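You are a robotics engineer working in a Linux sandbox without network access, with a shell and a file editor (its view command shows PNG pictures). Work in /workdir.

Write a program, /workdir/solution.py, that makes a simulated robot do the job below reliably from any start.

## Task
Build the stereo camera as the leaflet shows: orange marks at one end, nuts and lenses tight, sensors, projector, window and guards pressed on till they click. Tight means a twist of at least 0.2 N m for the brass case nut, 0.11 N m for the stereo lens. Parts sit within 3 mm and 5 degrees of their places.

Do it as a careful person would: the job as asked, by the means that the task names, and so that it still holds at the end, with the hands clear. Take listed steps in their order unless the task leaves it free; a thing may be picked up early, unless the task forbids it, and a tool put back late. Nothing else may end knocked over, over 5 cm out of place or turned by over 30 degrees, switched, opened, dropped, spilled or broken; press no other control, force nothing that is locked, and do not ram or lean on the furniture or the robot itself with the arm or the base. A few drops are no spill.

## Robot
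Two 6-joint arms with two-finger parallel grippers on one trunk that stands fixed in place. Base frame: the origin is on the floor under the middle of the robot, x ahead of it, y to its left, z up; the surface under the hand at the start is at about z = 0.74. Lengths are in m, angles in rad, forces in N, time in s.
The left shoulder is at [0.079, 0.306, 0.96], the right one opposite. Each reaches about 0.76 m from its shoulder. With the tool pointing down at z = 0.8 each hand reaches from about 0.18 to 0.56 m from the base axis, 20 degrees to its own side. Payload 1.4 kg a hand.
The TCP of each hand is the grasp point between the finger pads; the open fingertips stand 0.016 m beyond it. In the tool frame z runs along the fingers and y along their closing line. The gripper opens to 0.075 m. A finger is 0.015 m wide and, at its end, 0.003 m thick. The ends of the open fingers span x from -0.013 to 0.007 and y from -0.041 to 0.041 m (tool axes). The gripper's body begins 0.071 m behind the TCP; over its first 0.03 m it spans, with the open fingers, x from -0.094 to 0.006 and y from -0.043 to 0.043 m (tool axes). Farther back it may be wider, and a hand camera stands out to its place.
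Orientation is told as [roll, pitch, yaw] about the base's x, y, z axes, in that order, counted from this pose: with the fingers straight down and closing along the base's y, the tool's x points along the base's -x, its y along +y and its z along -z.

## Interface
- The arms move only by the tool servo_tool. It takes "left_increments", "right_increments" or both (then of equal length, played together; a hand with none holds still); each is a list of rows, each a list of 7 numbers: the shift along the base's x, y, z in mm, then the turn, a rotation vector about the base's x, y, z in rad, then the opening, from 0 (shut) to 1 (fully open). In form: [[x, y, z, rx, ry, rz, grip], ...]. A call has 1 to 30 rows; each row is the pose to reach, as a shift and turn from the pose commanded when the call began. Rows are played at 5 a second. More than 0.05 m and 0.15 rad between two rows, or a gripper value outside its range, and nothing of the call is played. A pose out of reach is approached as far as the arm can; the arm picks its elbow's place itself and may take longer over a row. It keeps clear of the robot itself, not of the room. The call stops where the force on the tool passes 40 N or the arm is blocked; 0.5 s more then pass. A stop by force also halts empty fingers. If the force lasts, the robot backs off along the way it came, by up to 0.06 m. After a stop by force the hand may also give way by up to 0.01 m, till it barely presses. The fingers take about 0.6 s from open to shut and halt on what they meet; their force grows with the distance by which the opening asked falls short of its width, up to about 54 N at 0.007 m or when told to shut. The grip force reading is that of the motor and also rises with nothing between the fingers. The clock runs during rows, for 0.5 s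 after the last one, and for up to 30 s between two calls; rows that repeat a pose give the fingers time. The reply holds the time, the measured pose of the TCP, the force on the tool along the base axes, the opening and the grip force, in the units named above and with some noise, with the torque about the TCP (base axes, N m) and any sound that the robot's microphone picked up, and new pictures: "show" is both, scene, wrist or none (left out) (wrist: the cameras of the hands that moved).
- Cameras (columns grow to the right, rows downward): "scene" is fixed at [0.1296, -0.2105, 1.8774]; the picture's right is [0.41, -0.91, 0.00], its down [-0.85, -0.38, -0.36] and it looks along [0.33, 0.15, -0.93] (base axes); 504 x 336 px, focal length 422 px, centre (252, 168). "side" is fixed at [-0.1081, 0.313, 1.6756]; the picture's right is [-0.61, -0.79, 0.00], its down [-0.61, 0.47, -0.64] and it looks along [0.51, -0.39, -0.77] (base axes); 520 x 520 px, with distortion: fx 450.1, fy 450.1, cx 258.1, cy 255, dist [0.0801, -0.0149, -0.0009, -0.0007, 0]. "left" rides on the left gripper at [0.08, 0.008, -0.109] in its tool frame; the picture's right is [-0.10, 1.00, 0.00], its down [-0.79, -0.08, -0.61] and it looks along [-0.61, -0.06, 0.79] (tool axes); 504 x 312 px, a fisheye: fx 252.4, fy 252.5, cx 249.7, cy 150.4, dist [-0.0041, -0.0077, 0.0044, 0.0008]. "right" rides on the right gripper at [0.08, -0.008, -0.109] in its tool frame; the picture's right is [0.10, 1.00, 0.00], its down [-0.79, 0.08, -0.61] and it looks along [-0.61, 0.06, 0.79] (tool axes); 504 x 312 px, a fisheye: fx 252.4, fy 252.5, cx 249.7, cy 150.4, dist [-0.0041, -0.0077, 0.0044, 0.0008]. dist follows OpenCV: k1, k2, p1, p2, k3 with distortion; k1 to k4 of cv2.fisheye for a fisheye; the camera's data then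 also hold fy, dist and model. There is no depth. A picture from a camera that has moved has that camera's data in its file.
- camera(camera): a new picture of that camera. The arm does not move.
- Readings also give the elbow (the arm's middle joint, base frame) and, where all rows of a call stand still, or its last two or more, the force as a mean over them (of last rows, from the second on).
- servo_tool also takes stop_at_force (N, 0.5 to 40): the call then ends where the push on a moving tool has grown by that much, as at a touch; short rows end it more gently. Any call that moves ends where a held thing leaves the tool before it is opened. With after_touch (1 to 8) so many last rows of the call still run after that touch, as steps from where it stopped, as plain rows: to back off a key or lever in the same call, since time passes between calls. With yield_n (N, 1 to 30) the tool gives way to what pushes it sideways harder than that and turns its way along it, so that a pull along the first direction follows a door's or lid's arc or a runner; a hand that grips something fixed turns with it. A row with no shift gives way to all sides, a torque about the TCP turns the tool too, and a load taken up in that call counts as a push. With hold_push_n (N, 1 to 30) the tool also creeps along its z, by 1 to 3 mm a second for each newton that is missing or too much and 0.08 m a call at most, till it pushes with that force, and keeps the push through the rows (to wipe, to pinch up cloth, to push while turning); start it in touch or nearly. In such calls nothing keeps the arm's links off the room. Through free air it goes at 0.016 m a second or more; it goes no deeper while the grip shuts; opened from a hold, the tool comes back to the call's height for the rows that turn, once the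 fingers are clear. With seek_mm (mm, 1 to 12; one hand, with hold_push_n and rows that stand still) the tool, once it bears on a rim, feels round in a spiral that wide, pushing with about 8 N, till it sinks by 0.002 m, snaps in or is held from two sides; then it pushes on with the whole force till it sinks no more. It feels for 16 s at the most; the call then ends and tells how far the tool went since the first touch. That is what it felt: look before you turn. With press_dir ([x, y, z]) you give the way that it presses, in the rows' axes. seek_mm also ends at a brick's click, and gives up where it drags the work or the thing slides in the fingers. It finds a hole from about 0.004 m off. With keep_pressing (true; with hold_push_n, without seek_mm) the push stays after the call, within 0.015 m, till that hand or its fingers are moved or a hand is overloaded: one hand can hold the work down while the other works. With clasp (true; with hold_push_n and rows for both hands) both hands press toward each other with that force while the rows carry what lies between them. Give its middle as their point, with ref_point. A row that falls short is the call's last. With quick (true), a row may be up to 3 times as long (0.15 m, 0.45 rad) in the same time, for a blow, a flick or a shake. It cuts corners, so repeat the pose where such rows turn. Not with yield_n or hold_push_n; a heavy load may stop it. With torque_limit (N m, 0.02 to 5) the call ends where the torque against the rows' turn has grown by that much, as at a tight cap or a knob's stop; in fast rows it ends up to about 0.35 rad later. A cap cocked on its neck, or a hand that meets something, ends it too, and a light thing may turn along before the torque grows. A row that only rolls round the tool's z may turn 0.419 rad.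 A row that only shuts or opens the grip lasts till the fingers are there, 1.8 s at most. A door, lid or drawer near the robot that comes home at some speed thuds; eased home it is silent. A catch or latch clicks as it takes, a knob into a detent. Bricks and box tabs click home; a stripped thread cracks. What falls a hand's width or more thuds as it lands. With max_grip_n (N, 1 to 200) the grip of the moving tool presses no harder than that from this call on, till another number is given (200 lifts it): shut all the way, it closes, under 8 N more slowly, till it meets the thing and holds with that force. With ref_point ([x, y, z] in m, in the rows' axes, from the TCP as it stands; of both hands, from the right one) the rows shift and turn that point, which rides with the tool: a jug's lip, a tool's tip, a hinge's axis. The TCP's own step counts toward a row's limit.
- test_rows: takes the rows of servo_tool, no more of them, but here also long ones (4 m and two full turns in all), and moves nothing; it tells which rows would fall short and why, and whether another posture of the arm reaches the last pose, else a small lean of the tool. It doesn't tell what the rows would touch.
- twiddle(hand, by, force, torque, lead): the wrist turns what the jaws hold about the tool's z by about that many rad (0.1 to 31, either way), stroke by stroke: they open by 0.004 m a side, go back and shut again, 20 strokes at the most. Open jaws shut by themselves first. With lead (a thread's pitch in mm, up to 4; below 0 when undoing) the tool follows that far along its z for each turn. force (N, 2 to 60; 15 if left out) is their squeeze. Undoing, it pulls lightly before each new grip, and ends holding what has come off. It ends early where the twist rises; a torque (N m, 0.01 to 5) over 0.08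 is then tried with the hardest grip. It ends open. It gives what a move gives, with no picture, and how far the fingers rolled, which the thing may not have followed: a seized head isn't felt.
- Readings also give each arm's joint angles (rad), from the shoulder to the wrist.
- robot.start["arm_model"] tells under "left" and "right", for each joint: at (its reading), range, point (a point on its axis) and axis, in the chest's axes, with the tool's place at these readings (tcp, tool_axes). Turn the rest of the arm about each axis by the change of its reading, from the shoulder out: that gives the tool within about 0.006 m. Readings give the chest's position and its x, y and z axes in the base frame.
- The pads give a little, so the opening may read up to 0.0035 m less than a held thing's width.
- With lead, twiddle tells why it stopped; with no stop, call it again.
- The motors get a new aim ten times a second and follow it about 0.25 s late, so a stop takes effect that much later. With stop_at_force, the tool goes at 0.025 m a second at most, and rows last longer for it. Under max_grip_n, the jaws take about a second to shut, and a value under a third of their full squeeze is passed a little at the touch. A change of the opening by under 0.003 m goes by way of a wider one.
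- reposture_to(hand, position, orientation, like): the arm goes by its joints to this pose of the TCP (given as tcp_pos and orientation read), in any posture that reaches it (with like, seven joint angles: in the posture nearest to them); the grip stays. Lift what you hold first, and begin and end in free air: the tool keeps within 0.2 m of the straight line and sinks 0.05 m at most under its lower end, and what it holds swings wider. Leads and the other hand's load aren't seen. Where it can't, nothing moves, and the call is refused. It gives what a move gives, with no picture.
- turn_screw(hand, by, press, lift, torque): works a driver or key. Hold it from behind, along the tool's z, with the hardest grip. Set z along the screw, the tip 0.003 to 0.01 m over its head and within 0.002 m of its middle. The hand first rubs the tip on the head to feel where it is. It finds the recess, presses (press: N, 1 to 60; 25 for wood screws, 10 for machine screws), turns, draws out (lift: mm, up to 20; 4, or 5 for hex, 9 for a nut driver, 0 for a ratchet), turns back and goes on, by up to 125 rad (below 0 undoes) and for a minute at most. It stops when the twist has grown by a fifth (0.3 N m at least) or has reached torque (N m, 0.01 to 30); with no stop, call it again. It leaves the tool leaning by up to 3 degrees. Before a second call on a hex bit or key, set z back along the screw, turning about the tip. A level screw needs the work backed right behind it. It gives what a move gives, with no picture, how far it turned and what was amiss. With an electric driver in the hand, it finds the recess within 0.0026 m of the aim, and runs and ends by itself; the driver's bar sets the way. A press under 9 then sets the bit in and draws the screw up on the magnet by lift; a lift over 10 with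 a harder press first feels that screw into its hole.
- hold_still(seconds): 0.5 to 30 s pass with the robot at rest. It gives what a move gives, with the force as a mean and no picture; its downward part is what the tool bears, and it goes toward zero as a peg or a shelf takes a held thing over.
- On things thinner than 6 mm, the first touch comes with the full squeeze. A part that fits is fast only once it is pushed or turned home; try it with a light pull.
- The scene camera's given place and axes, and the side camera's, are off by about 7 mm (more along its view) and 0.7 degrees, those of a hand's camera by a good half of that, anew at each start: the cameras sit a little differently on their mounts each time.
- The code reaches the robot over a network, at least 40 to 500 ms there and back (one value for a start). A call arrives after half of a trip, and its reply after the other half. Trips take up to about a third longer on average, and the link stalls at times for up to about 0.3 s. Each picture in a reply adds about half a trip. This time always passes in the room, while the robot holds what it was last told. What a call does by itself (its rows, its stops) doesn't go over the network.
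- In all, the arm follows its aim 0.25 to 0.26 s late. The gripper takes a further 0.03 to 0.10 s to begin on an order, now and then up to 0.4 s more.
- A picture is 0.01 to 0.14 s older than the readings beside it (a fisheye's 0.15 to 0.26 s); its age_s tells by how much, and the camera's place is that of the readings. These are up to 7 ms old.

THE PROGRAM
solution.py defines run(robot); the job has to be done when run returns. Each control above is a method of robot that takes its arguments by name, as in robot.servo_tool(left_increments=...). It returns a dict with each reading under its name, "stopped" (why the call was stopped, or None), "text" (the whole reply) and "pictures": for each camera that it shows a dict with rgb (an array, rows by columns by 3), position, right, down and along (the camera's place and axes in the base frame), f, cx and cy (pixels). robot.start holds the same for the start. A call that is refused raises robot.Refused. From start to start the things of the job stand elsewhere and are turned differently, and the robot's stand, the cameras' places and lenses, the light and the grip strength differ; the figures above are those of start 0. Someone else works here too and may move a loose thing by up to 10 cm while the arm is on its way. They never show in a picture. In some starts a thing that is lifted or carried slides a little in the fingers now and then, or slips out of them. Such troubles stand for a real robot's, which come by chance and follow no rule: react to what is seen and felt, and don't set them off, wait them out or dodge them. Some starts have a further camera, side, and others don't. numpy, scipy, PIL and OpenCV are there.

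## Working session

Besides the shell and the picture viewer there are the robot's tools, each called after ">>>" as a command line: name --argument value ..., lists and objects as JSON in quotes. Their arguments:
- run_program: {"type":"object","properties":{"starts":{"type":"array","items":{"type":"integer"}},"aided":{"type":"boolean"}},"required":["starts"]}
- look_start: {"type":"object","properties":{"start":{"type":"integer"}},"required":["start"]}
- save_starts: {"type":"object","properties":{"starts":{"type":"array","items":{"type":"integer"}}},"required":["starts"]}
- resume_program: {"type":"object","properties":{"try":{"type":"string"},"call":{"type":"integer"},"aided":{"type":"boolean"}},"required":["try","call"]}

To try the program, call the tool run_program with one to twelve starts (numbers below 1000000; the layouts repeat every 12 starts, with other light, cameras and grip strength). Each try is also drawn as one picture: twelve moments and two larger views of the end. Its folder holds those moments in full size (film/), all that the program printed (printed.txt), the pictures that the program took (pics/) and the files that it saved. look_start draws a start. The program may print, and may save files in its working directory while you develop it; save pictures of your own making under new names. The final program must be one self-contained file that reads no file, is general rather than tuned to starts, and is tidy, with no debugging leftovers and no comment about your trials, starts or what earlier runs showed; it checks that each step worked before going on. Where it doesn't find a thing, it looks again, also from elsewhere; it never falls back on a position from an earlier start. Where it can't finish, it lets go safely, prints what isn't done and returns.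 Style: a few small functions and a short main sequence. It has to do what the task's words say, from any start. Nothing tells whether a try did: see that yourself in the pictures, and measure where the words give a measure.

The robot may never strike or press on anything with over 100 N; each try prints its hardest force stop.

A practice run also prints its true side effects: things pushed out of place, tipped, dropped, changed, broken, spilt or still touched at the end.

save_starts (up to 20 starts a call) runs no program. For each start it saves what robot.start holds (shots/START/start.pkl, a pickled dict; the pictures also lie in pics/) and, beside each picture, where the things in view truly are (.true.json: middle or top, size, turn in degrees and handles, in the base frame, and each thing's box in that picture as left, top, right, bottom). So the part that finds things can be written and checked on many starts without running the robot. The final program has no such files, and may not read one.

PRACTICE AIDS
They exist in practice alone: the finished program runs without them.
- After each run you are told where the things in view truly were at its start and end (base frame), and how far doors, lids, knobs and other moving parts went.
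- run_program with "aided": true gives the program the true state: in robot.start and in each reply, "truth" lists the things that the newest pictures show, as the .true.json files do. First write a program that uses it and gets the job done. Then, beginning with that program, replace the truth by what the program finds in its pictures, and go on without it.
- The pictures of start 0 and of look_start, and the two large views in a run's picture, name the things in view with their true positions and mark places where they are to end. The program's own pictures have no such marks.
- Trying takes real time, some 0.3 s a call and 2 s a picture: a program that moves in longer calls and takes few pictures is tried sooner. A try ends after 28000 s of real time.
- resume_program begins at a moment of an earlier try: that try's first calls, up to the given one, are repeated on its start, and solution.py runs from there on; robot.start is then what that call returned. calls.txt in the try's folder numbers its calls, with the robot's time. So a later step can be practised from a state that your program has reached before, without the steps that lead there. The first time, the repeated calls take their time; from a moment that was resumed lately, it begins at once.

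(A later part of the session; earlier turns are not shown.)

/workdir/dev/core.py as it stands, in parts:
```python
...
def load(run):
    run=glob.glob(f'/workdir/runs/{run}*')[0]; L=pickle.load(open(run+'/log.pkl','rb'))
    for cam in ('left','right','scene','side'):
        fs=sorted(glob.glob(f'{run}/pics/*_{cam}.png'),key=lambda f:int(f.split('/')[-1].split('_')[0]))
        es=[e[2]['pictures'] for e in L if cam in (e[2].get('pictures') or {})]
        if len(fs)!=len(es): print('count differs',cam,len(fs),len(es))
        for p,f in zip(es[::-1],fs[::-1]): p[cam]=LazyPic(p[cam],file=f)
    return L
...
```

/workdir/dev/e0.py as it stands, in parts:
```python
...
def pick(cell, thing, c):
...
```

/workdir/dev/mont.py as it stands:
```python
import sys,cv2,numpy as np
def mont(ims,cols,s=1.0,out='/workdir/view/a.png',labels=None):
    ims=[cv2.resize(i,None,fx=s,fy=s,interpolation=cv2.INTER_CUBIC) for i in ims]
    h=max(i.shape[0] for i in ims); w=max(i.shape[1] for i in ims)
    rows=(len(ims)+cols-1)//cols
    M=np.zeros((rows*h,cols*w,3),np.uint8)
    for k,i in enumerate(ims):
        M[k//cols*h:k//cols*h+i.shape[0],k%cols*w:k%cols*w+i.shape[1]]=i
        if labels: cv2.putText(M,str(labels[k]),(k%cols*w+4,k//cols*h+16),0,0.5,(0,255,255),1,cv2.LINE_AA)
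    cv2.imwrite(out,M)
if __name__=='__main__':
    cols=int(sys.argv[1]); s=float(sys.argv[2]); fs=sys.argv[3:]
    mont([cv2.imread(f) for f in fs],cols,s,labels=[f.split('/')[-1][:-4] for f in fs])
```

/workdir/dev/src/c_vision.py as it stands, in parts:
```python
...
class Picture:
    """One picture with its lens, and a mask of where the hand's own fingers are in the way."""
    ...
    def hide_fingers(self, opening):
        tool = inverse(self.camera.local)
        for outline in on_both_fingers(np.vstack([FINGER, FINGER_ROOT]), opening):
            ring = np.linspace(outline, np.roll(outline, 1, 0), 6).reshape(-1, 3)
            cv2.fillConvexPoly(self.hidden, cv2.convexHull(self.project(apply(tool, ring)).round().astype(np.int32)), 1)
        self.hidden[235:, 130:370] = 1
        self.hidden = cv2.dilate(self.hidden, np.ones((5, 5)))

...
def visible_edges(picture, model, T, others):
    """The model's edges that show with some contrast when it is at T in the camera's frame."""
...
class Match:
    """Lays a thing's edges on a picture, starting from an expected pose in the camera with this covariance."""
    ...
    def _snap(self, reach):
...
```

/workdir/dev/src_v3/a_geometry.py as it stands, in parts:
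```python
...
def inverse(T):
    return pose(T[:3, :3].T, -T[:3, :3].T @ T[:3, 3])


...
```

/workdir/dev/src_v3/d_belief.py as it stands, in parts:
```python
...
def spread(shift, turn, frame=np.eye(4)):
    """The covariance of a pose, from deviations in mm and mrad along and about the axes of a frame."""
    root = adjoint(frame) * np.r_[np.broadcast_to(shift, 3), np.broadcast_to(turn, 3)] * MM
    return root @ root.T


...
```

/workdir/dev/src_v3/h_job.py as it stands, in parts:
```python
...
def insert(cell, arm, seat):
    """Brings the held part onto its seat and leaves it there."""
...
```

```bash
cd /workdir; cat dev/src/h_job.py; cat dev/mock.py; cat dev/lg.sh
```

```text
# ---------------------------------------------------------------- picking up and setting down

STOP_YAWS = {"board": range(0, 360, 15), "shell": range(0, 360, 15), "sensor": [0, 30, 60]}


def pick_up(cell, carry):
    """Takes a loose thing from the table and lifts it."""
    _, thing, arm, grip, taking, _ = carry

    def over(up):
        return shifted(thing.pose @ taking, UP * up)

    planned, top = thing.pose, thing.model.height - grip.tips
    arm.opening = grip.width + 16 * MM
    cell.visit(arm, over(HOVER))
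    if not cell.scan(arm).get(thing) or thing not in cell.things:
        cell.forget(thing)
        raise Moved(f"the {thing.kind} is no longer where it lay")
    if np.linalg.norm(thing.position - planned[:3, 3]) > 0.02 or clearance(hand_points(grip.width + 5 * MM), over(0), cell.others(thing)) < 0:
        raise Moved(f"the {thing.kind} doesn't lie as it seemed to")
    arm.opening = min(FULL_OPENING, roomy_opening(over(0), grip.width, cell.others(thing)))
    arm.glide(over(top + 0.012), rest=3, look=True)
    if cell.look(arm).get(thing) is False:
        cell.forget(thing)
        raise Moved(f"the {thing.kind} is no longer where it lay")
    arm.settle(lambda: over(top + 0.006), 1.5 * MM)
    arm.nudge(difference(arm.pose, over(0.005)))
    arm.nudge(difference(arm.pose, over(0)), rest=3, look=True)
    cell.look(arm)
    arm.settle(lambda: over(0), 2 * MM, 2)
    arm.set_opening(0, 3, max_grip_n=200)
    if abs(arm.width + MM - grip.width) > 3 * MM:
        arm.set_opening(grip.width + 16 * MM, 2)
        cell.forget(thing)
        raise Trouble(f"the fingers didn't close on the {thing.kind}")
    arm.hold(thing, taking, carry.leaving)
    arm.glide(shifted(arm.pose, UP * 0.04), speed=0.07, rest=3, look=True)
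    cell.look(arm)


def let_go(cell, arm, base):
    """Opens round the held thing, which then rests on the base (None for the table), and lifts the hand clear."""
    thing, opening = arm.held, roomy_opening(arm.pose, arm.held_width + MM, cell.others(arm.held))
    arm.held = None
    arm.glide(arm.pose, rest=1)
    thing.hand_to(base)
    thing.loosen(spread(1, 15))
    arm.set_opening(opening, 3)
    arm.glide(shifted(arm.pose, UP * 0.05), rest=3, look=True)


def set_down(cell, arm, place):
    """Puts the held thing on the table."""
    thing = arm.held

    def over(up):
        return shifted(place, UP * up) @ inverse(thing.local)

    cell.visit(arm, over(HOVER))
    cell.scan(arm)
    if clearance(thing.model.footprint, place, cell.others(thing)) < 5 * MM:
        raise Moved("something lies where the part was to be set down")
    arm.glide(over(0.015), rest=3, look=True)
    cell.look(arm)
    arm.glide(over(0), speed=0.04, push=2.5, rest=3)
    rested = upright([*thing.position[:2], TABLE_Z], yaw_of(thing.pose))
    let_go(cell, arm, None)
    thing.put(None, rested, on_table(3, 30, rested))
    if cell.look(arm).get(thing) is False:
        cell.forget(thing)


def put_aside(cell, arm):
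    """Sets the held thing down at a near free place."""
    for _ in range(3):
        places = cell.free_places(arm.held, range(0, 360, 15))
        tools = places @ inverse(arm.held.local)
        value = merit(arm, tools, arm.held_width + 12 * MM, cell.others(arm.held)) - np.linalg.norm(tools[:, :3, 3] - arm.pose[:3, 3], axis=1)
        with contextlib.suppress(Moved):
            return set_down(cell, arm, places[value.argmax()])
    raise Trouble("there is no place to set the part down")


def fetch(cell, kind, seat):
    """Gets a part of this kind into a hand that can take it to the seat, by way of a stop on the table if need be."""
    swing = max(seat.step.turns)
    for _ in range(8):
        cell.survey(lambda: cell.loose(kind), cell.scan)
        if not cell.loose(kind):
            raise Trouble(f"no {kind} is to be seen")
        options = [Holds(cell.arms, thing, cell.others(thing)) for thing in cell.loose(kind)]
        carry, holds = max(((holds.carry_to(seat.pose, swing), holds) for holds in options), key=lambda pair: pair[0].merit)
        value, place = holds.stopover(cell.free_places(carry.thing, STOP_YAWS.get(kind, [0])), seat.pose, swing) if carry.merit < 0.3 else (-9, None)
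        direct = carry.merit + 0.15 > value
        if max(value, carry.merit) < -0.15:
            cell.forget(carry.thing)
            continue
        try:
            if direct:
                pick_up(cell, carry)
                return carry.arm
            carry = holds.carry_to(place)
            pick_up(cell, carry)
            set_down(cell, carry.arm, place)
        except Moved:
            if carry.arm.held:
                put_aside(cell, carry.arm)
    raise Trouble(f"the {kind} can't be picked up")


# ---------------------------------------------------------------- fitting a part

# A part's seat lies at x and z on its base; the part goes in from `entry` above it (mm). Pushes are in N, torques in N m.
Step = collections.namedtuple("Step", "kind base x z entry turns clicks torque", defaults=([0], False, None))
WIGGLE, SWEEP = [0, 0.12, -0.12, 0.12, 0], np.arange(-0.85, 0.9, 0.14)
STEPS = [
    Step("board", "plate", 0, 17.3, 42.7),
    *[Step("sensor", "board", e * LENS_X, 1.7, 5.6, [0, 0.05, -0.05, 0.05, 0], True) for e in ENDS],
    Step("projector", "board", 0, 1.7, 5.6, SWEEP, True),
    *[Step("spacer", "plate", e * STUD_X, 19.3, 40.7, WIGGLE) for e in ENDS],
    Step("shell", "plate", 0, 14.3, 20),
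    *[Step("nut", "plate", e * STUD_X, 44.5, 15.5, WIGGLE, torque=0.2) for e in ENDS],
    *[Step("lens", "shell", e * LENS_X, 32.6, 5.4, WIGGLE, torque=0.11) for e in ENDS],
    Step("window", "shell", 0, 25.7, 4.8, WIGGLE, True),
    *[Step("guard", "shell", e * LENS_X, 30.5, 41, WIGGLE, True) for e in ENDS],
]
THREAD_LENGTH = {"nut": 5.3 * MM, "lens": 2.6 * MM}
AIM_OFFSETS = np.array([[0, 0], [0, 0], [0, 0], [1, 0], [-1, 0], [0, 1], [0, -1], [0, 0], [1, 1], [-1, -1], [1, -1], [-1, 1]]) * MM


class Seat:
    """The place of one step's part on what is built so far."""

    def __init__(self, cell, step):
        self.step, self.base, self.entry = step, cell.the(step.base), step.entry * MM
        self.local = upright([step.x * MM, 0, step.z * MM])
        self.holes = np.array([[e * STUD_X * MM, 0, 0] for e in ENDS]) * (step.kind in LONG_KINDS)

    @property
    def pose(self):
        return self.base.pose @ self.local

    def offsets(self, thing):
        """How far the thing's holes are from their places."""
        return apply(inverse(self.pose) @ thing.pose, self.holes) - self.holes

    def height(self, thing):
        return self.offsets(thing)[:, 2].max()

    def tool(self, thing, up, turn=0.0, aside=(0, 0)):
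        """Where the hand holds the thing this high over the seat."""
        return self.pose @ upright([*aside, up], turn) @ inverse(thing.local)


def try_entry(cell, arm, seat, turns, aside):
    """Lines the held part up just over the seat, lands it lightly, and twists it there. Returns whether it sank in."""
    thing, entry = arm.held, seat.entry
    arm.glide(seat.tool(thing, entry + 0.008, turns[0], aside))
    arm.glide(seat.tool(thing, entry + 0.003, turns[0], aside), rest=3, look=True)
    cell.look(arm)
    arm.settle(lambda: seat.tool(thing, entry + 0.004, turns[0], aside), 0.6 * MM if len(turns) > 1 else MM, 7, apply(thing.local, seat.holes))
    start = seat.offsets(thing)[:, 2].mean()
    bias = difference(arm.command_for(seat.tool(thing, start, turns[0], aside)), arm.command) * [1, 1, 0, 1, 1, 1]

    def command(up, turn, push):
        return stepped(arm.command_for(seat.tool(thing, up, turn, aside), push), bias)

    path = [command(up, turns[0], 0) for up in np.linspace(start, entry - MM, 4)[1:]] + [command(entry - MM, turns[0], push) for push in (1, 2, 3)]
    for turn in [*turns[1:], None]:
        arm.play(path + path[-1:] * 2, look=True)
        cell.look(arm)
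        if seat.height(thing) < entry - 1.8 * MM or arm.clicked or turn is None:
            break
        bias[:2] += 0.6 * (apply(seat.pose, [*aside, 0]) - thing.position)[:2]
        path = straight(arm.command, command(entry - MM, turn, 2.5), 1, 0.06)
    return seat.height(thing) < entry - 1.8 * MM or arm.clicked


def push_home(cell, arm, seat):
    """Slides the entered part down and presses it, harder and harder if it is to click. Returns whether it is down."""
    thing, step = arm.held, seat.step
    turn = yaw_of(inverse(seat.pose) @ thing.pose) if step.kind not in ("sensor", *LONG_KINDS) else 0
    rest = THREAD_LENGTH.get(step.kind, 0)
    if seat.height(thing) > rest + 0.006:
        arm.glide(seat.tool(thing, rest + 0.002, turn), speed=0.03)
    for push in (5, 8, 12, 16, 20) if step.clicks else (2.5, 5):
        arm.glide(seat.tool(thing, rest, turn), speed=0.04, push=push, rest=3, look=True)
        cell.look(arm)
        down = seat.height(thing) < rest + 2.2 * MM
        if arm.clicked or down and not step.clicks:
            break
    arm.glide(seat.tool(thing, max(rest, seat.height(thing)), turn), speed=0.06, push=2, rest=1)
    return down or arm.clicked


def insert(cell, arm, seat):
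    """Brings the held part onto its seat and leaves it there."""
    thing = arm.held
    turns = [turn for turn in seat.step.turns if abs(turn) < 0.3 or ease(arm, seat.tool(thing, seat.entry + 0.008, turn)) > 0]
    cell.visit(arm, seat.tool(thing, HOVER if seat.entry > 0.016 else 0.04))
    cell.look(arm)
    arm.clicked = False
    for count, aside in enumerate(AIM_OFFSETS):
        if try_entry(cell, arm, seat, turns, aside) and push_home(cell, arm, seat):
            return let_go(cell, arm, seat.base)
        if count and len(turns) < len(seat.step.turns):
            let_go(cell, arm, None)
            raise Moved(f"the {thing.kind} has to be taken anew to be turned farther")
        turns.reverse()
    raise Trouble(f"the {thing.kind} doesn't go onto its seat")


def screw_down(cell, thing, torque):
    """Turns a nut or lens, stroke by stroke, until it resists with this torque. Returns how far the hand turned it."""
    arm, tilt, first, last = widest_stroke(cell.arms, thing, cell.others(thing))
    grip, turned = GRIPS[thing.kind][0], 0.0

    def at(yaw):
        return shifted(grip.tool(yaw, tilt), thing.position)

    arm.opening = grip.width + 9 * MM
    cell.visit(arm, shifted(at(first), UP * 0.04))
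    cell.look(arm)
    arm.glide(at(first), rest=3, look=True)
    while turned < 60:
        cell.look(arm)
        arm.settle(lambda: at(first), 3 * MM, 2)
        arm.set_opening(0, 1, max_grip_n=50 if thing.kind == "nut" else 35)
        yaws = np.linspace(first, last, 1 + math.ceil((first - last) / 0.135))
        if abs(arm.width + MM - grip.width) < 4 * MM:
            arm.follow(map(at, yaws[1:]), push=3 if turned < 5 else 1.5, rest=1, torque_limit=torque)
        turned += first - stance_of(arm.hand, arm.pose)[3]
        thing.loosen(spread([0.1, 0.1, 1], 1))
        slipped = abs(arm.width + MM - grip.width) > 4 * MM
        if slipped or arm.adrift:
            arm.set_opening(grip.width + 9 * MM, 2, max_grip_n=200)
            if slipped:
                raise Trouble(f"the fingers didn't hold the {thing.kind}")
            return turned
        arm.glide(arm.pose)
        arm.opening = grip.width + 9 * MM
        arm.play([arm.command] + [arm.command_for(at(yaw)) for yaw in [*yaws[::-2], first, first]], quick=True, look=True, max_grip_n=200)
    raise Trouble(f"the {thing.kind} turns without getting tight")


def tighten(cell, thing, seat):
    """Screws the part down until, taken anew, it hardly yields to well over its torque."""
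    for _ in range(6):
        if screw_down(cell, thing, seat.step.torque + 0.1) < 0.7 and seat.height(thing) < 1.8 * MM:
            return
    raise Trouble(f"the {thing.kind} doesn't get tight")


def is_seated(cell, arm, thing, seat, spare=0.0):
    """Whether the part is seen on its seat; the hand looks from other sides if it isn't seen at first."""
    stance = stance_of(arm.hand, arm.pose)
    for change in ([0, 0, 0.03, 0.5, 0], [0, 0, 0.03, -0.5, 0], None):
        if cell.look(arm).get(thing):
            offsets = seat.offsets(thing)
            return np.abs(offsets[:, :2]).max() < 3 * MM and offsets[:, 2].max() < spare + 2.5 * MM
        if change:
            cell.visit(arm, pose_of(raised(arm, stance + change, 0)))
    return False


def place_part(cell, seat):
    arm = fetch(cell, seat.step.kind, seat)
    thing = arm.held
    insert(cell, arm, seat)
    if not is_seated(cell, arm, thing, seat, THREAD_LENGTH.get(thing.kind, 0)):
        thing.hand_to(None)
        raise Trouble(f"the {thing.kind} doesn't sit on its seat")
    return thing


def persist(cell, action, *arguments):
    """Does something, and begins it anew with empty hands after a mishap."""
    for tries_left in range(4, -1, -1):
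        try:
            return action(cell, *arguments)
        except Trouble:
            free_hands(cell)
            if not tries_left:
                raise


def fit(cell, step):
    """Carries out one step of the leaflet."""
    seat = Seat(cell, step)
    thing = persist(cell, place_part, seat)
    if step.torque:
        persist(cell, tighten, thing, seat)


def free_hands(cell):
    for arm in cell.arms:
        if arm.held:
            with contextlib.suppress(Slipped):
                put_aside(cell, arm)
        for thing in cell.things[:]:
            if thing.parent is arm:
                cell.forget(thing)


def run(robot):
    cell, steps = Cell(robot), list(STEPS)
    try:
        cell.get_bearings()
        while steps:
            fit(cell, steps[0])
            steps.pop(0)
    except (Trouble, robot.Refused) as trouble:
        print(f"Stopped, as {trouble}. Not fitted: {', '.join(step.kind for step in steps)}.")
    for arm in cell.arms:
        cell.park(arm)
exec(open('/workdir/dev/core.py').read())
import time,os
STIFFNESS=STIFFNESS*1e4
def layout(s):
    f=f'/workdir/dev/layout{s}.pkl'
    if not os.path.exists(f):
        T={}
        for e in load(f'016_start{36+s}'):
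            for t in e[2].get('truth',[]):
                if t['name'].split()[-1] in MODELS: T[t['name'],round(t['centre'][0],2),round(t['centre'][1],2)]=t
        pickle.dump(list(T.values()),open(f,'wb'))
    return pickle.load(open(f,'rb'))
class Mock:
    class Refused(Exception): pass
    def __init__(s,n):
        s.start=pickle.load(open(f'/workdir/shots/{n}/start.pkl','rb'));s.T={h:read_pose(s.start,h) for h in SIDE};s.clock=0;s.calls=0;s.w=0;s.mz=0;s.worst=(9,);s.pics=0
    def servo_tool(s,show='none',quick=False,**k):
        h='left' if 'left_increments' in k else 'right';rows=np.array(k[h+'_increments']);assert 1<=len(rows)<=30
        d=np.diff(np.vstack([np.zeros(7),rows]),axis=0);m=3 if quick else 1
        assert np.linalg.norm(d[:,:3],axis=1).max()<=50*m and np.linalg.norm(d[:,3:6],axis=1).max()<=.15*m+.01,d
        stop=None
        if 'torque_limit' in k:
            s.strokes+=1
            if s.strokes>2: rows=rows[:3];stop='torque'
        Ts=np.array([stepped(s.T[h],r[:6]*[MM,MM,MM,1,1,1]) for r in rows]);T=s.T[h]=Ts[-1];s.clock+=len(rows)/5+1;s.calls+=1;s.pics+=show!='none'
        arm=s.cell.arms[h=='right'];w=rows[-1,6]*.075
        if w==0: w=s.w
        c=clearance(hand_points(w),Ts,s.cell.others(arm.held,s.target)).min()
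        if c<s.worst[0]: s.worst=(round(c*1000,1)/1000,s.target and s.target.kind,sys._getframe(3).f_code.co_name)
        return {'stopped':stop,'text':'',h+'_tcp_pos':T[:3,3],h+'_orientation':Rotation.from_matrix(T[:3,:3]@TOOL_DOWN).as_euler('xyz'),h+'_gripper_width':w,h+'_joint angles':np.insert(backward(h,T),2,0),h+'_wrist_torque':[0,0,s.mz]}
Cell.look=Cell.scan=Cell.scan_long=lambda self,arm,reach=0:{t:True for t in self.things}
Arm.calibrate_camera=lambda self:None
_init=Cell.__init__
def init(self,robot):
    _init(self,robot);robot.cell=self;robot.target=None
    for t in robot.layout:
        T=truthT(t);T[2,3]=TABLE_Z;T[:2,3]+=robot.jitter(t);th=Thing(self.belief,t['name'].split()[-1],None,T,spread(0,0));self.things.append(th)
Cell.__init__=init
_pick=pick_up
def pick_up(cell,c):
    R.w=c.grip.width-MM;R.target=c.thing;print(f' {c.thing.kind[:3]}:{c.arm.hand[0]}{c.merit:.1f}',end='',flush=True);_pick(cell,c)
_sd=set_down
def set_down(cell,arm,place): print(f'>({place[0,3]:.2f},{place[1,3]:.2f},{np.degrees(yaw_of(place)):.0f})',end='');_sd(cell,arm,place)
_te=try_entry
def try_entry(cell,arm,seat,turns,aside): _te(cell,arm,seat,turns,aside);arm.nudge(np.r_[-UP*.002,0,0,0]);return True
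_ti=tighten
def tighten(cell,thing,seat):
    w=widest_stroke(cell.arms,thing,cell.others(thing));print(f'[{w[0].hand[0]}{np.degrees(w[2]-w[3]):.0f}]',end='');thing.local=inverse(thing.parent.pose)@seat.pose;R.strokes=0;_ti(cell,thing,seat)
_so=Holds.stopover
def stopover(s,places,*a): v,p=_so(s,places,*a);print(f' <{len(places)} src{s.first.max():.1f} v{v:.2f}>',end='');return v,p
Holds.stopover=stopover
_fh=free_hands
def free_hands(cell): print(' TROUBLE',sys.exc_info()[1],end='');_fh(cell)
for n in map(int,sys.argv[1:]):
    R=Mock(n%12);R.layout=layout(n%12);rng=np.random.default_rng(n);t0=time.time()
    R.jitter=lambda t:0
    print(n,len(R.layout),end='');run(R);print('\n    clock',round(R.clock),'calls',R.calls,'pics',R.pics,'cpu',round(time.time()-t0),'worst',R.worst)
#!/bin/bash
# lg.sh run from to [grep -v pattern]
awk -v a=$2 -v b=$3 '{n=substr($1,2)+0} n>=a && n<=b' /workdir/runs/$1*/log.txt | grep -v "${4:-^$}" | sed 's/   look / /; s/\[ */[/g; s/  */ /g' | cut -c1-${W:-230}
```

View /workdir/start0/pics/000_side.png

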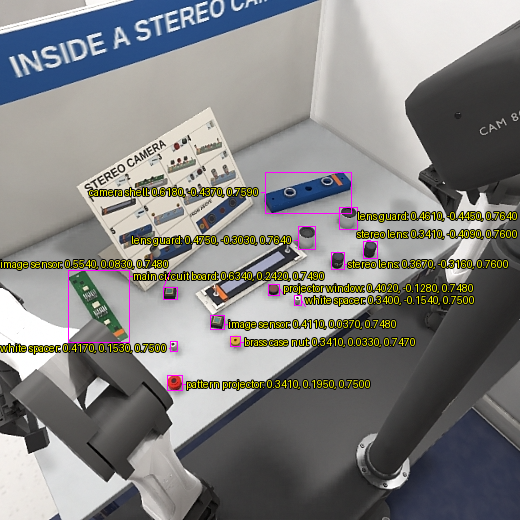

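```bash
cd /workdir; ls runs | tail -30; ls dev; cat dev/core.py dev/t33.py dev/show.py; ls runs/018_start61
```

```text
016_start36
016_start37
016_start38
016_start39
016_start40
016_start41
016_start42
016_start43
016_start44
016_start45
016_start46
016_start47
017_start48
017_start49
017_start50
017_start55
018_start60
018_start61
018_start62
018_start63
018_start64
018_start65
018_start66
018_start67
018_start68
018_start69
018_start70
018_start71
019_start60
020_start68
ba.py
ba2.py
calls.py
core.py
dbg.py
e0.py
e1.py
e2.py
e3.py
e4.py
e5.py
e6.py
e7.py
e8.py
fit.py
k0.py
kin.py
layout0.pkl
layout1.pkl
layout10.pkl
layout11.pkl
layout2.pkl
layout3.pkl
layout4.pkl
layout5.pkl
layout6.pkl
layout7.pkl
layout8.pkl
layout9.pkl
lg.sh
mk.sh
mock.py
models.py
mont.py
p1.py
show.py
solution_018.py
src
src_v1
src_v2
src_v3
sub.py
t1.py
t10.py
t11.py
t12.py
t13.py
t14.py
t15.py
t16.py
t2.py
t20.py
t21.py
t22.py
t23.py
t24.py
t25.py
t26.py
t27.py
t28.py
t29.py
t3.py
t30.py
t31.py
t32.py
t33.py
t4.py
t5.py
t6.py
t7.py
t8.py
t9.py
x1.py
x2.py
x3.py
x4.py
xlib.py
import glob
for _f in sorted(glob.glob('/workdir/dev/src/[a-y]_*.py')): exec(compile(open(_f).read(),_f,'exec'))
import pickle,sys
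sys.path.insert(0,'/workdir/dev')
from mont import mont
np.set_printoptions(precision=2,suppress=True,linewidth=200)
def draw(pic,ms,s=2):
    im=cv2.resize(pic.rgb[...,::-1].copy(),None,fx=s,fy=s,interpolation=cv2.INTER_CUBIC)
    for m in ms:
        if not hasattr(m,'pixels'): continue
        for u,g in zip(m.pixels,m.agrees): cv2.circle(im,tuple(((u+.5)*s*16-8).round().astype(int)),12,(0,255,0) if g else (0,0,255),-1,cv2.LINE_AA,4)
    c,_=cv2.findContours(cv2.resize(pic.hidden,None,fx=s,fy=s),cv2.RETR_LIST,cv2.CHAIN_APPROX_NONE);cv2.drawContours(im,c,-1,(255,128,0),1)
    return im
def Tof(o,h): return pose(Rotation.from_euler('xyz',o[h+'_orientation']).as_matrix()@TOOL_DOWN,o[h+'_tcp_pos'])
def camT(p):
    U,_,V=np.linalg.svd(np.array([p['right'],p['down'],p['along']],float).T);return pose(U@V,p['position'])
def truthT(t): return upright([*t['centre'][:2],t['foot_top_z'][0]],math.radians(t['yaw']))
class LazyPic(dict):
    def __missing__(s,k):
        if k=='rgb': return cv2.imread(s['file'])[...,::-1].copy()
        raise KeyError(k)
def load(run):
    run=glob.glob(f'/workdir/runs/{run}*')[0]; L=pickle.load(open(run+'/log.pkl','rb'))
    for cam in ('left','right','scene','side'):
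        fs=sorted(glob.glob(f'{run}/pics/*_{cam}.png'),key=lambda f:int(f.split('/')[-1].split('_')[0]))
        es=[e[2]['pictures'] for e in L if cam in (e[2].get('pictures') or {})]
        if len(fs)!=len(es): print('count differs',cam,len(fs),len(es))
        for p,f in zip(es[::-1],fs[::-1]): p[cam]=LazyPic(p[cam],file=f)
    return L
def commands(L):
    """per call: hand, rows as poses, reading"""
    C={h:read_pose(L[0][2],h) for h in SIDE};out={}
    for i,(n,k,o,notes) in enumerate(L):
        if n!='servo_tool': continue
        h='left' if 'left_increments' in k else 'right'
        Ts=[stepped(C[h],np.array(r[:6])*[MM,MM,MM,1,1,1]) for r in k[h+'_increments']]
        out[i]=(h,[C[h]]+Ts,read_pose(o,h))
        C[h]=read_pose(o,h) if o['stopped'] or 'out of reach' in o['text'] else Ts[-1]
    return out
# per-edge statistics
import sys; sys.path.insert(0,'/workdir/dev')
from core import *
import multiprocessing as mp
cv2.setNumThreads(1)
def cases(run, every=6):
    L=load(run)
    for i,(n,k,o,notes) in enumerate(L):
        if 'things' not in notes or i%every or notes['hand'] not in (o.get('pictures') or {}): continue
        h=notes['hand']
        for m in notes.get('matches',[]):
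            if not m['ok']: continue
            class C: local=m['mount']
            pic=Picture(o['pictures'][h],C); pic.hide_fingers(o[h+'_gripper_width'])
            W=notes['camera']@m['T']; same=[(np.linalg.norm(T[:3,3]-W[:3,3]),j) for j,(kk,T,p) in enumerate(notes['things']) if kk==m['kind']]
            if not same: continue
            j=min(same)[1]; Wb=notes['things'][j][1]
            others=[(MODELS[kk],inverse(T)@Wb) for jj,(kk,T,p) in enumerate(notes['things']) if jj!=j and np.linalg.norm(T[:3,3]-Wb[:3,3])<.25]
            yield i,pic,m,others,notes['things'][j][2]
def work(s):
    out=collections.defaultdict(list)
    for i,pic,m,others,parent in cases(f'018_start{s}'):
        model=MODELS[m['kind']]; eye=inverse(m['T'])[:3,3]
        if np.linalg.norm(eye)>.3: continue
        e=visible_edges(pic,model,m['T'],others)
        if len(e.points)<12: continue
        P,D,O=model.edges(eye); idx=np.array([np.abs(P-p).sum(1).argmin() for p in e.points])
        off,st=pic.find_edges(e,2)
        for j,o_,s_,p,px,nm in zip(idx,off,st,e.points,e.pixels,e.normals):
            ow=O[j]; t='s' if D[j,2] else 't' if abs(p[2]-model.heights[ow,1])<1e-6 else 'b'
            c=np.r_[model.middle[ow],p[2]]; outw=pic.project(apply(m['T'],p+(p-c)*.01))-px
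            near=(p-c)[:2]@(eye-c)[:2]>0
            out[m['kind'],ow,t+('' if t=='s' else 'n' if near else 'f')].append((o_*np.sign(outw@nm),s_))
    return dict(out)
if __name__=='__main__':
    A=collections.defaultdict(list)
    for d in mp.Pool(4).map(work,range(60,72)):
        for k,v in d.items(): A[k]+=v
    last=None
    for k in sorted(A):
        v=np.array(A[k]); ok=(v[:,1]>0)&(np.abs(v[:,0])<.8); f=v[:,1]>0
        if len(v)<150: continue
        if k[:2]!=last: print('\n',k[0],k[1],end=': '); last=k[:2]
        print(f'{k[2]} n{len(v)//100} {ok.mean()*100:.0f}% {np.median(v[f,0]):+.2f};',end=' ')
import sys; sys.path.insert(0,'/workdir/dev')
from core import *
def show(run, idx, s=2):
    L=load(run); ims=[]
    for i in idx:
        n,k,o,notes=L[i]; h=notes.get('hand') or next(iter(o['pictures']))
        im=cv2.resize(o['pictures'][h]['rgb'][...,::-1].copy(),None,fx=s,fy=s,interpolation=cv2.INTER_CUBIC)
        for m in notes.get('matches',[]):
            for u,g in zip(m['pixels'],m['agrees']): cv2.circle(im,tuple(((u+.5)*s*16-8).round().astype(int)),12,((0,255,0) if m['ok'] else (255,255,0)) if g else (0,0,255),-1,cv2.LINE_AA,4)
        cv2.putText(im,f'{run[-2:]} #{i}',(5,20),0,.6,(0,255,255),2); ims.append(im)
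    return ims
if __name__=='__main__':
    ims=[]
    for a in sys.argv[1:]:
        r,ii=a.split(':'); ims+=show(r,[int(i) for i in ii.split(',')])
    while len(ims)%2 and len(ims)>1: ims.append(np.zeros_like(ims[0]))
    cv2.imwrite('/workdir/view/a.png',np.vstack([np.hstack(ims[i:i+2]) for i in range(0,len(ims),2)]))
calls.txt
film
film.png
log.pkl
log.txt
pics
printed.txt
solution.py
```

```bash
cd /workdir; W=250 dev/lg.sh 018_start61 25 60 | head -50; python dev/show.py 018_start61:36,38
```

```text
#25 126s scan_long l(0.500 0.396 0.977 y46 t20) lag[-0. 0.5 2.7] F[2.9 -0.7 1.5] Mz0.04 w75.2 boa88/283 pro100/89 spa100/20
#27 133s scan_long r(0.250 -0.301 0.949 y-0 t-8) lag[0.8 0.1 1.1] F[-0.4 -0.3 -0.3] Mz0.03 w75.2 pla99/256 gua100/20 gua77/161 len100/24 len97/34
#28 139s scan_long r(0.398 -0.299 0.950 y-45 t-0) lag[1.7 0.1 -0.6] F[-2.1 -0.2 -0.2] Mz0.01 w75.2 pla97/167 gua98/201 gua93/190 len56/28
#28 139s admit shell B[347.8 139.2 0.1 y-96.1 t0.0]T[346 140 0 y-96 t0] [0.669, -0.23]
#28 139s found@139s all
#28 139s PICK board B[-255.9 114.8 -0.2 y0.3 t0.0]T[-256 114 0 y0 t0] left merit 0.85 grip x-30
#30 148s scan_long l(0.584 0.403 0.823 y6 t30) lag[-0.8 -1.3 -3.7] F[-3.7 -0.6 0.8] Mz0.03 w32.3 board B[-256.0 114.9 -0.2 y0.3 t0.0]T[-256 114 0 y0 t0] boa82/376
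#31 150s pick_up l(0.584 0.401 0.790 y6 t29) lag[-1.2 -2.7 -3.3] F[-1.2 -0.1 -0.1] Mz0.01 w32.3 board B[-256.0 115.0 -0.2 y0.3 t0.0]T[-256 114 0 y0 t0] boa82/386
#35 156s pick_up l(0.585 0.399 0.762 y5 t29) lag[-0.7 -0.6 -3.5] F[-1.9 0. 1.4] Mz-0.02 w32.3 board B[-256.1 115.1 -0.2 y0.3 t0.0]T[-256 114 0 y0 t0] boa79/352 spa69/49
#37 161s pick_up l(0.583 0.399 0.793 y5 t29) lag[3.8 -0.6 9.8] F[1.8 0. -2.1] Mz0.00 w15.4 board B[-256.6 112.8 32.0 y0.3 t1.0]T[-256 112 32 y0 t1] boa*75/337
#37 161s picked l(0.583 0.399 0.793 y5 t29) lag[3.8 -0.6 9.8] F[1.8 0. -2.1] Mz0.00 w15.4 board B[-256.6 112.8 32.0 y0.3 t1.0]T[-256 112 32 y0 t1]
#38 167s insert l(0.486 0.138 0.835 y4 t29) lag[4.2 -4. 2.2] F[0.5 0.3 -0.9] Mz-0.02 w15.2 board B[-5.5 -5.1 70.2 y-0.7 t1.3]T[-5 -2 62 y0 t2] pla69/471 boa*75/346
#40 170s try_entry l(0.492 0.135 0.830 y5 t30) lag[0.8 -2.1 -1.2] F[0.9 -0.4 0.2] Mz-0.04 w15.2 board B[-1.0 0.5 65.8 y-0.1 t0.3]T[-1 3 60 y1 t2] pla68/459 boa*76/349
#43 176s try_entry l(0.492 0.132 0.828 y5 t30) lag[-9.1 2. -14.4] F[-0.6 0.4 2.6] Mz-0.03 w15.2 board B[2.1 1.2 63.8 y0.1 t0.9]T[2 4 60 y1 t1] pla70/462 boa*76/349
#43 176s entry False [0. 0.]
#45 179s try_entry l(0.492 0.132 0.829 y4 t30) lag[-0.6 0.2 0.2] F[2.4 -1.1 0.1] Mz0.01 w15.2 board B[1.6 0.7 64.5 y-0.2 t0.6]T[1 3 60 y0 t1] pla69/464 boa*75/346
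#53 191s try_entry l(0.491 0.133 0.828 y5 t30) lag[-9.9 8.9 -14. ] F[1. -0.6 2.6] Mz0.01 w15.2 board B[0.4 0.6 63.4 y0.2 t1.0]T[0 3 59 y1 t1] pla70/464 boa*75/347
#53 191s entry False [0. 0.]
#55 195s try_entry l(0.491 0.133 0.828 y5 t30) lag[1.2 -0.1 1. ] F[1.4 0.7 0.5] Mz0.08 w15.2 board B[0.0 -0.2 64.0 y0.3 t0.8]T[-1 3 60 y1 t1] pla71/470 boa*75/346
#56 198s try_entry l(0.491 0.131 0.828 y5 t30) lag[-8.3 3.3 -14. ] F[0.2 -0.4 3.6] Mz0.04 w15.2 board B[1.0 0.6 63.5 y0.4 t1.0]T[0 3 59 y1 t1] pla70/464 boa*75/346
#56 198s entry False [0. 0.]
#58 202s try_entry l(0.491 0.131 0.829 y5 t30) lag[1.2 -0.2 0.6] F[0.9 0. 0.1] Mz0.04 w15.2 board B[1.5 -0.2 64.6 y0.3 t0.6]T[1 2 60 y1 t1] pla71/471 boa*75/348
#59 204s try_entry l(0.492 0.129 0.828 y5 t31) lag[-8.7 3.9 -14.5] F[0.3 -0.4 3.4] Mz0.00 w15.2 board B[3.1 1.4 63.9 y0.2 t1.0]T[2 4 59 y1 t2] pla71/471 boa*75/348
#59 204s entry False [1. 0.]Traceback (most recent call last):
  File "/workdir/dev/show.py", line 15, in <module>
    r,ii=a.split(':'); ims+=show(r,[int(i) for i in ii.split(',')])
                            ~~~~^^^^^^^^^^^^^^^^^^^^^^^^^^^^^^^^^^^
  File "/workdir/dev/show.py", line 6, in show
    n,k,o,notes=L[i]; h=notes.get('hand') or next(iter(o['pictures']))
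                                             ~~~~^^^^^^^^^^^^^^^^^^^^^
StopIteration
```

View /workdir/view/a.png

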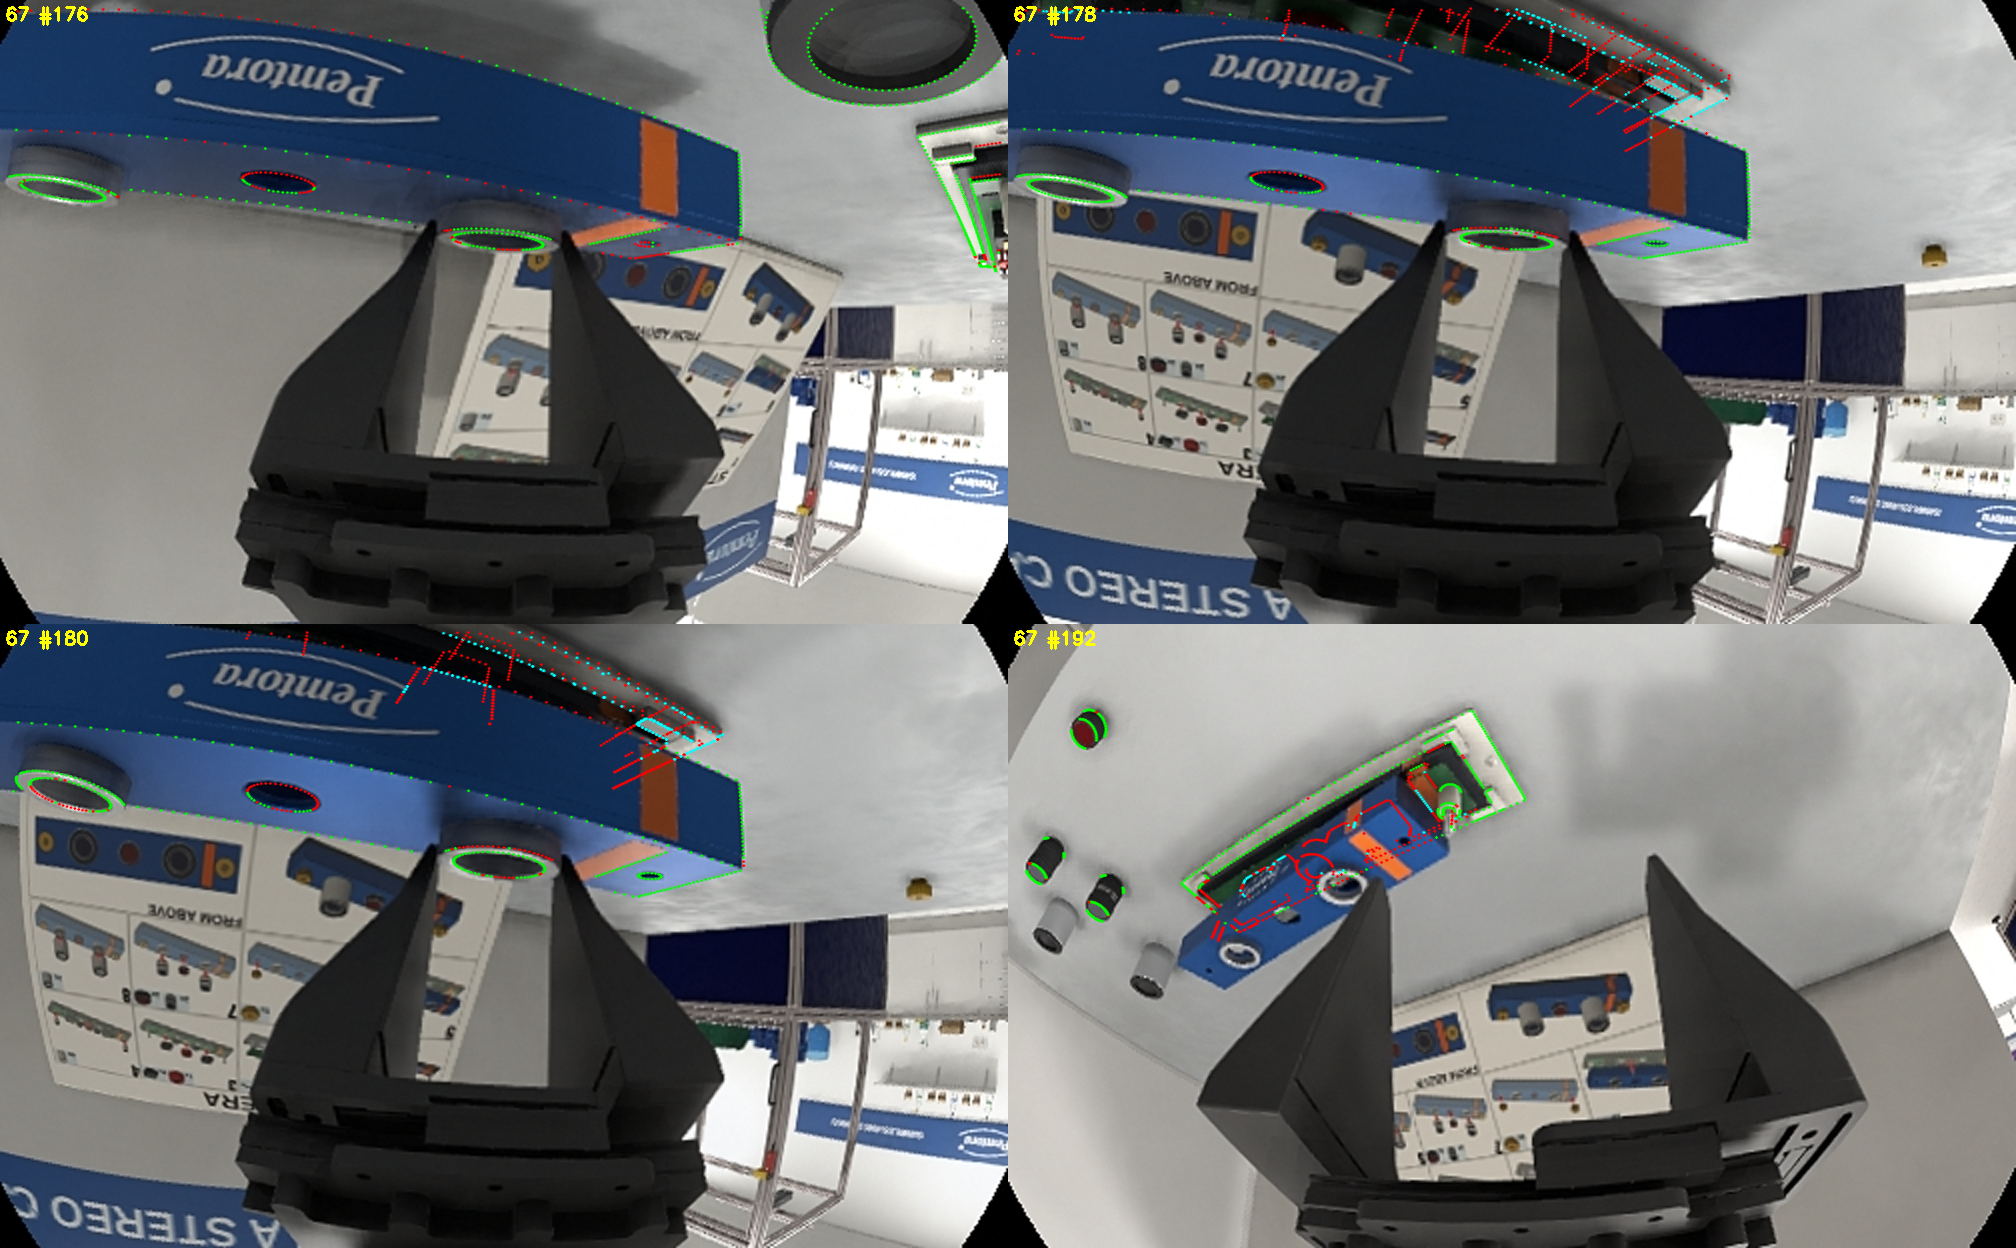

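```bash
cd /workdir; cat dev/sub.py; cat > dev/t34.py <<'E'
# re-match logged looks
import sys; sys.path.insert(0,'/workdir/dev')
from core import *
import multiprocessing as mp, copy
cv2.setNumThreads(1)
def cases(run, pick):
    L=load(run)
    for i,(n,k,o,notes) in enumerate(L):
        if 'things' not in notes or notes['hand'] not in (o.get('pictures') or {}): continue
        h=notes['hand']
        for m in notes.get('matches',[]):
            if not pick(i,m): continue
            class C: local=m['mount']
            pic=Picture(o['pictures'][h],C); pic.hide_fingers(o[h+'_gripper_width'])
            W=notes['camera']@m['T']; same=[(np.linalg.norm(T[:3,3]-W[:3,3]),j) for j,(kk,T,p) in enumerate(notes['things']) if kk==m['kind']]
            if not same: continue
            j=min(same)[1]; Wb=notes['things'][j][1]
            others=[(MODELS[kk],inverse(T)@Wb) for jj,(kk,T,p) in enumerate(notes['things']) if jj!=j and np.linalg.norm(T[:3,3]-Wb[:3,3])<.25]
            yield i,pic,m,others
def work(s):
    out=[];last=-99
    for i,pic,m,others in cases(f'018_start{s}',lambda i,m:m['kind']=='plate' and .45<m['score']<.86 and m['count']>60):
        if i-last<8: continue
        last=i
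        model=MODELS[m['kind']]
        a=Match(pic,lambda at:visible_edges(pic,model,at,others),m['expected'],spread([6,6,8],[25,25,25]))
        r=[s,i,round(m['score'],2),round(a.score,2),a.count]
        for seq in ((8,6,4,3,2,1.5,1.5),(12,8,6,4,3,2,1.5,1.5)):
            b=copy.copy(a)
            for reach in seq: b._snap(reach)
            r+=[round(b.score,2),round(np.linalg.norm(b.T[:3,3]-a.T[:3,3])*1000,1)]
        out.append(r)
    return out
if __name__=='__main__':
    for d in mp.Pool(2).map(work,range(60,72)):
        for r in d: print(*r)
E
OMP_NUM_THREADS=1 timeout 550 python dev/t34.py > /tmp/t34.txt; wc -l /tmp/t34.txt; awk '$4<0.85 || $6-$4>0.03 || $4-$6>0.03' /tmp/t34.txt | head -70
```

```text
def sub(f,pairs):
    f=f if '/' in f else '/workdir/dev/src/'+f
    s=open(f).read()
    for a,b in pairs:
        assert s.count(a)>=1,(f,a)
        s=s.replace(a,b)
    open(f,'w').write(s)
317 /tmp/t34.txt
60 122 0.77 0.78 441 0.78 0.0 0.78 0.1
60 132 0.77 0.79 275 0.79 0.0 0.79 0.1
60 142 0.65 0.62 133 0.5 6.4 0.64 16.7
60 150 0.73 0.75 286 0.75 0.1 0.75 0.3
60 159 0.83 0.83 319 0.84 0.1 0.67 5.7
60 169 0.84 0.84 347 0.84 0.0 0.83 0.1
60 177 0.72 0.72 314 0.73 0.0 0.72 0.0
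60 186 0.75 0.74 423 0.75 0.0 0.75 0.1
60 196 0.74 0.76 260 0.76 0.0 0.76 0.0
60 206 0.64 0.63 137 0.65 0.2 0.63 0.0
60 214 0.75 0.76 291 0.75 0.1 0.74 0.3
61 4 0.75 0.75 457 0.96 6.6 0.96 6.6
61 38 0.69 0.69 482 0.95 6.4 0.94 6.4
61 53 0.7 0.7 467 0.92 5.5 0.92 5.5
61 61 0.71 0.69 462 0.91 5.6 0.91 5.6
61 69 0.69 0.68 453 0.92 5.6 0.92 5.6
61 77 0.7 0.69 459 0.92 5.6 0.92 5.6
61 87 0.72 0.71 471 0.92 5.8 0.91 5.8
61 97 0.71 0.7 464 0.91 5.6 0.91 5.6
61 107 0.73 0.72 476 0.92 5.5 0.92 5.5
61 115 0.7 0.7 470 0.93 5.6 0.93 5.6
61 125 0.71 0.71 473 0.92 5.6 0.93 5.6
61 201 0.69 0.78 112 0.59 6.0 0.54 5.9
61 209 0.72 0.77 105 0.77 0.1 0.61 13.9
61 233 0.82 0.77 256 0.76 0.0 0.77 0.0
61 246 0.86 0.83 81 0.83 0.1 0.84 0.1
61 292 0.81 0.84 243 0.84 0.0 0.84 0.0
61 390 0.77 0.73 91 0.73 0.0 0.74 0.0
61 400 0.81 0.8 161 0.79 0.0 0.8 0.0
61 408 0.79 0.79 158 0.8 0.0 0.79 0.0
61 420 0.81 0.79 163 0.79 0.1 0.79 0.1
61 432 0.83 0.8 170 0.8 0.0 0.8 0.0
61 440 0.81 0.81 174 0.81 0.1 0.81 0.1
62 54 0.78 0.79 291 0.79 0.0 0.79 0.0
62 111 0.78 0.73 244 0.72 0.1 0.72 0.1
62 120 0.78 0.81 149 0.78 0.0 0.83 1.4
62 128 0.66 0.68 134 0.65 0.8 0.67 0.4
62 205 0.78 0.83 142 0.84 0.1 0.83 0.1
62 214 0.8 0.81 223 0.81 0.0 0.81 0.0
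62 224 0.83 0.81 189 0.81 0.0 0.81 0.0
62 331 0.81 0.83 214 0.82 0.0 0.83 0.0
62 465 0.8 0.79 172 0.8 0.3 0.8 2.7
62 475 0.86 0.79 174 0.8 0.0 0.82 2.4
62 484 0.82 0.78 169 0.78 0.7 0.78 0.5
62 500 0.85 0.9 75 0.95 28.1 0.95 28.2
62 509 0.85 1.0 79 0.85 18.8 0.87 18.8
62 519 0.82 1.0 78 0.83 20.7 0.99 0.1
62 538 0.79 1.0 79 0.67 8.4 1.0 0.1
62 553 0.8 0.8 173 0.8 0.6 0.79 1.8
62 563 0.85 0.84 185 0.84 0.1 0.83 2.1
62 583 0.86 0.83 180 0.83 0.4 0.82 2.7
62 595 0.85 0.79 173 0.82 0.7 0.73 11.1
62 605 0.83 0.84 179 0.83 0.1 0.81 7.4
62 626 0.8 0.82 174 0.82 0.2 0.79 2.4
62 645 0.84 0.83 182 0.81 0.2 0.83 2.8
62 654 0.86 0.84 183 0.82 0.0 0.82 7.5
62 670 0.83 0.89 74 0.94 29.7 0.88 0.3
62 694 0.86 0.8 175 0.81 0.1 0.81 2.1
62 705 0.82 0.79 173 0.81 0.4 0.81 5.5
62 720 0.84 0.98 78 0.84 19.6 0.84 19.5
63 8 0.81 0.72 456 0.98 8.2 0.98 8.2
63 57 0.8 0.84 386 0.83 0.0 0.84 0.1
63 90 0.8 0.81 186 0.8 0.2 0.81 0.2
63 119 0.72 0.77 111 0.76 0.0 0.75 2.4
63 127 0.68 0.75 107 0.74 0.1 0.62 12.8
63 226 0.79 0.79 53 0.78 0.1 0.8 13.4
63 333 0.83 0.82 223 0.82 0.1 0.82 0.1
64 15 0.67 0.68 118 0.68 0.0 0.68 0.1
64 35 0.74 0.48 62 0.75 12.2 0.75 7.2
64 153 0.79 0.79 324 0.8 0.0 0.79 0.0
```

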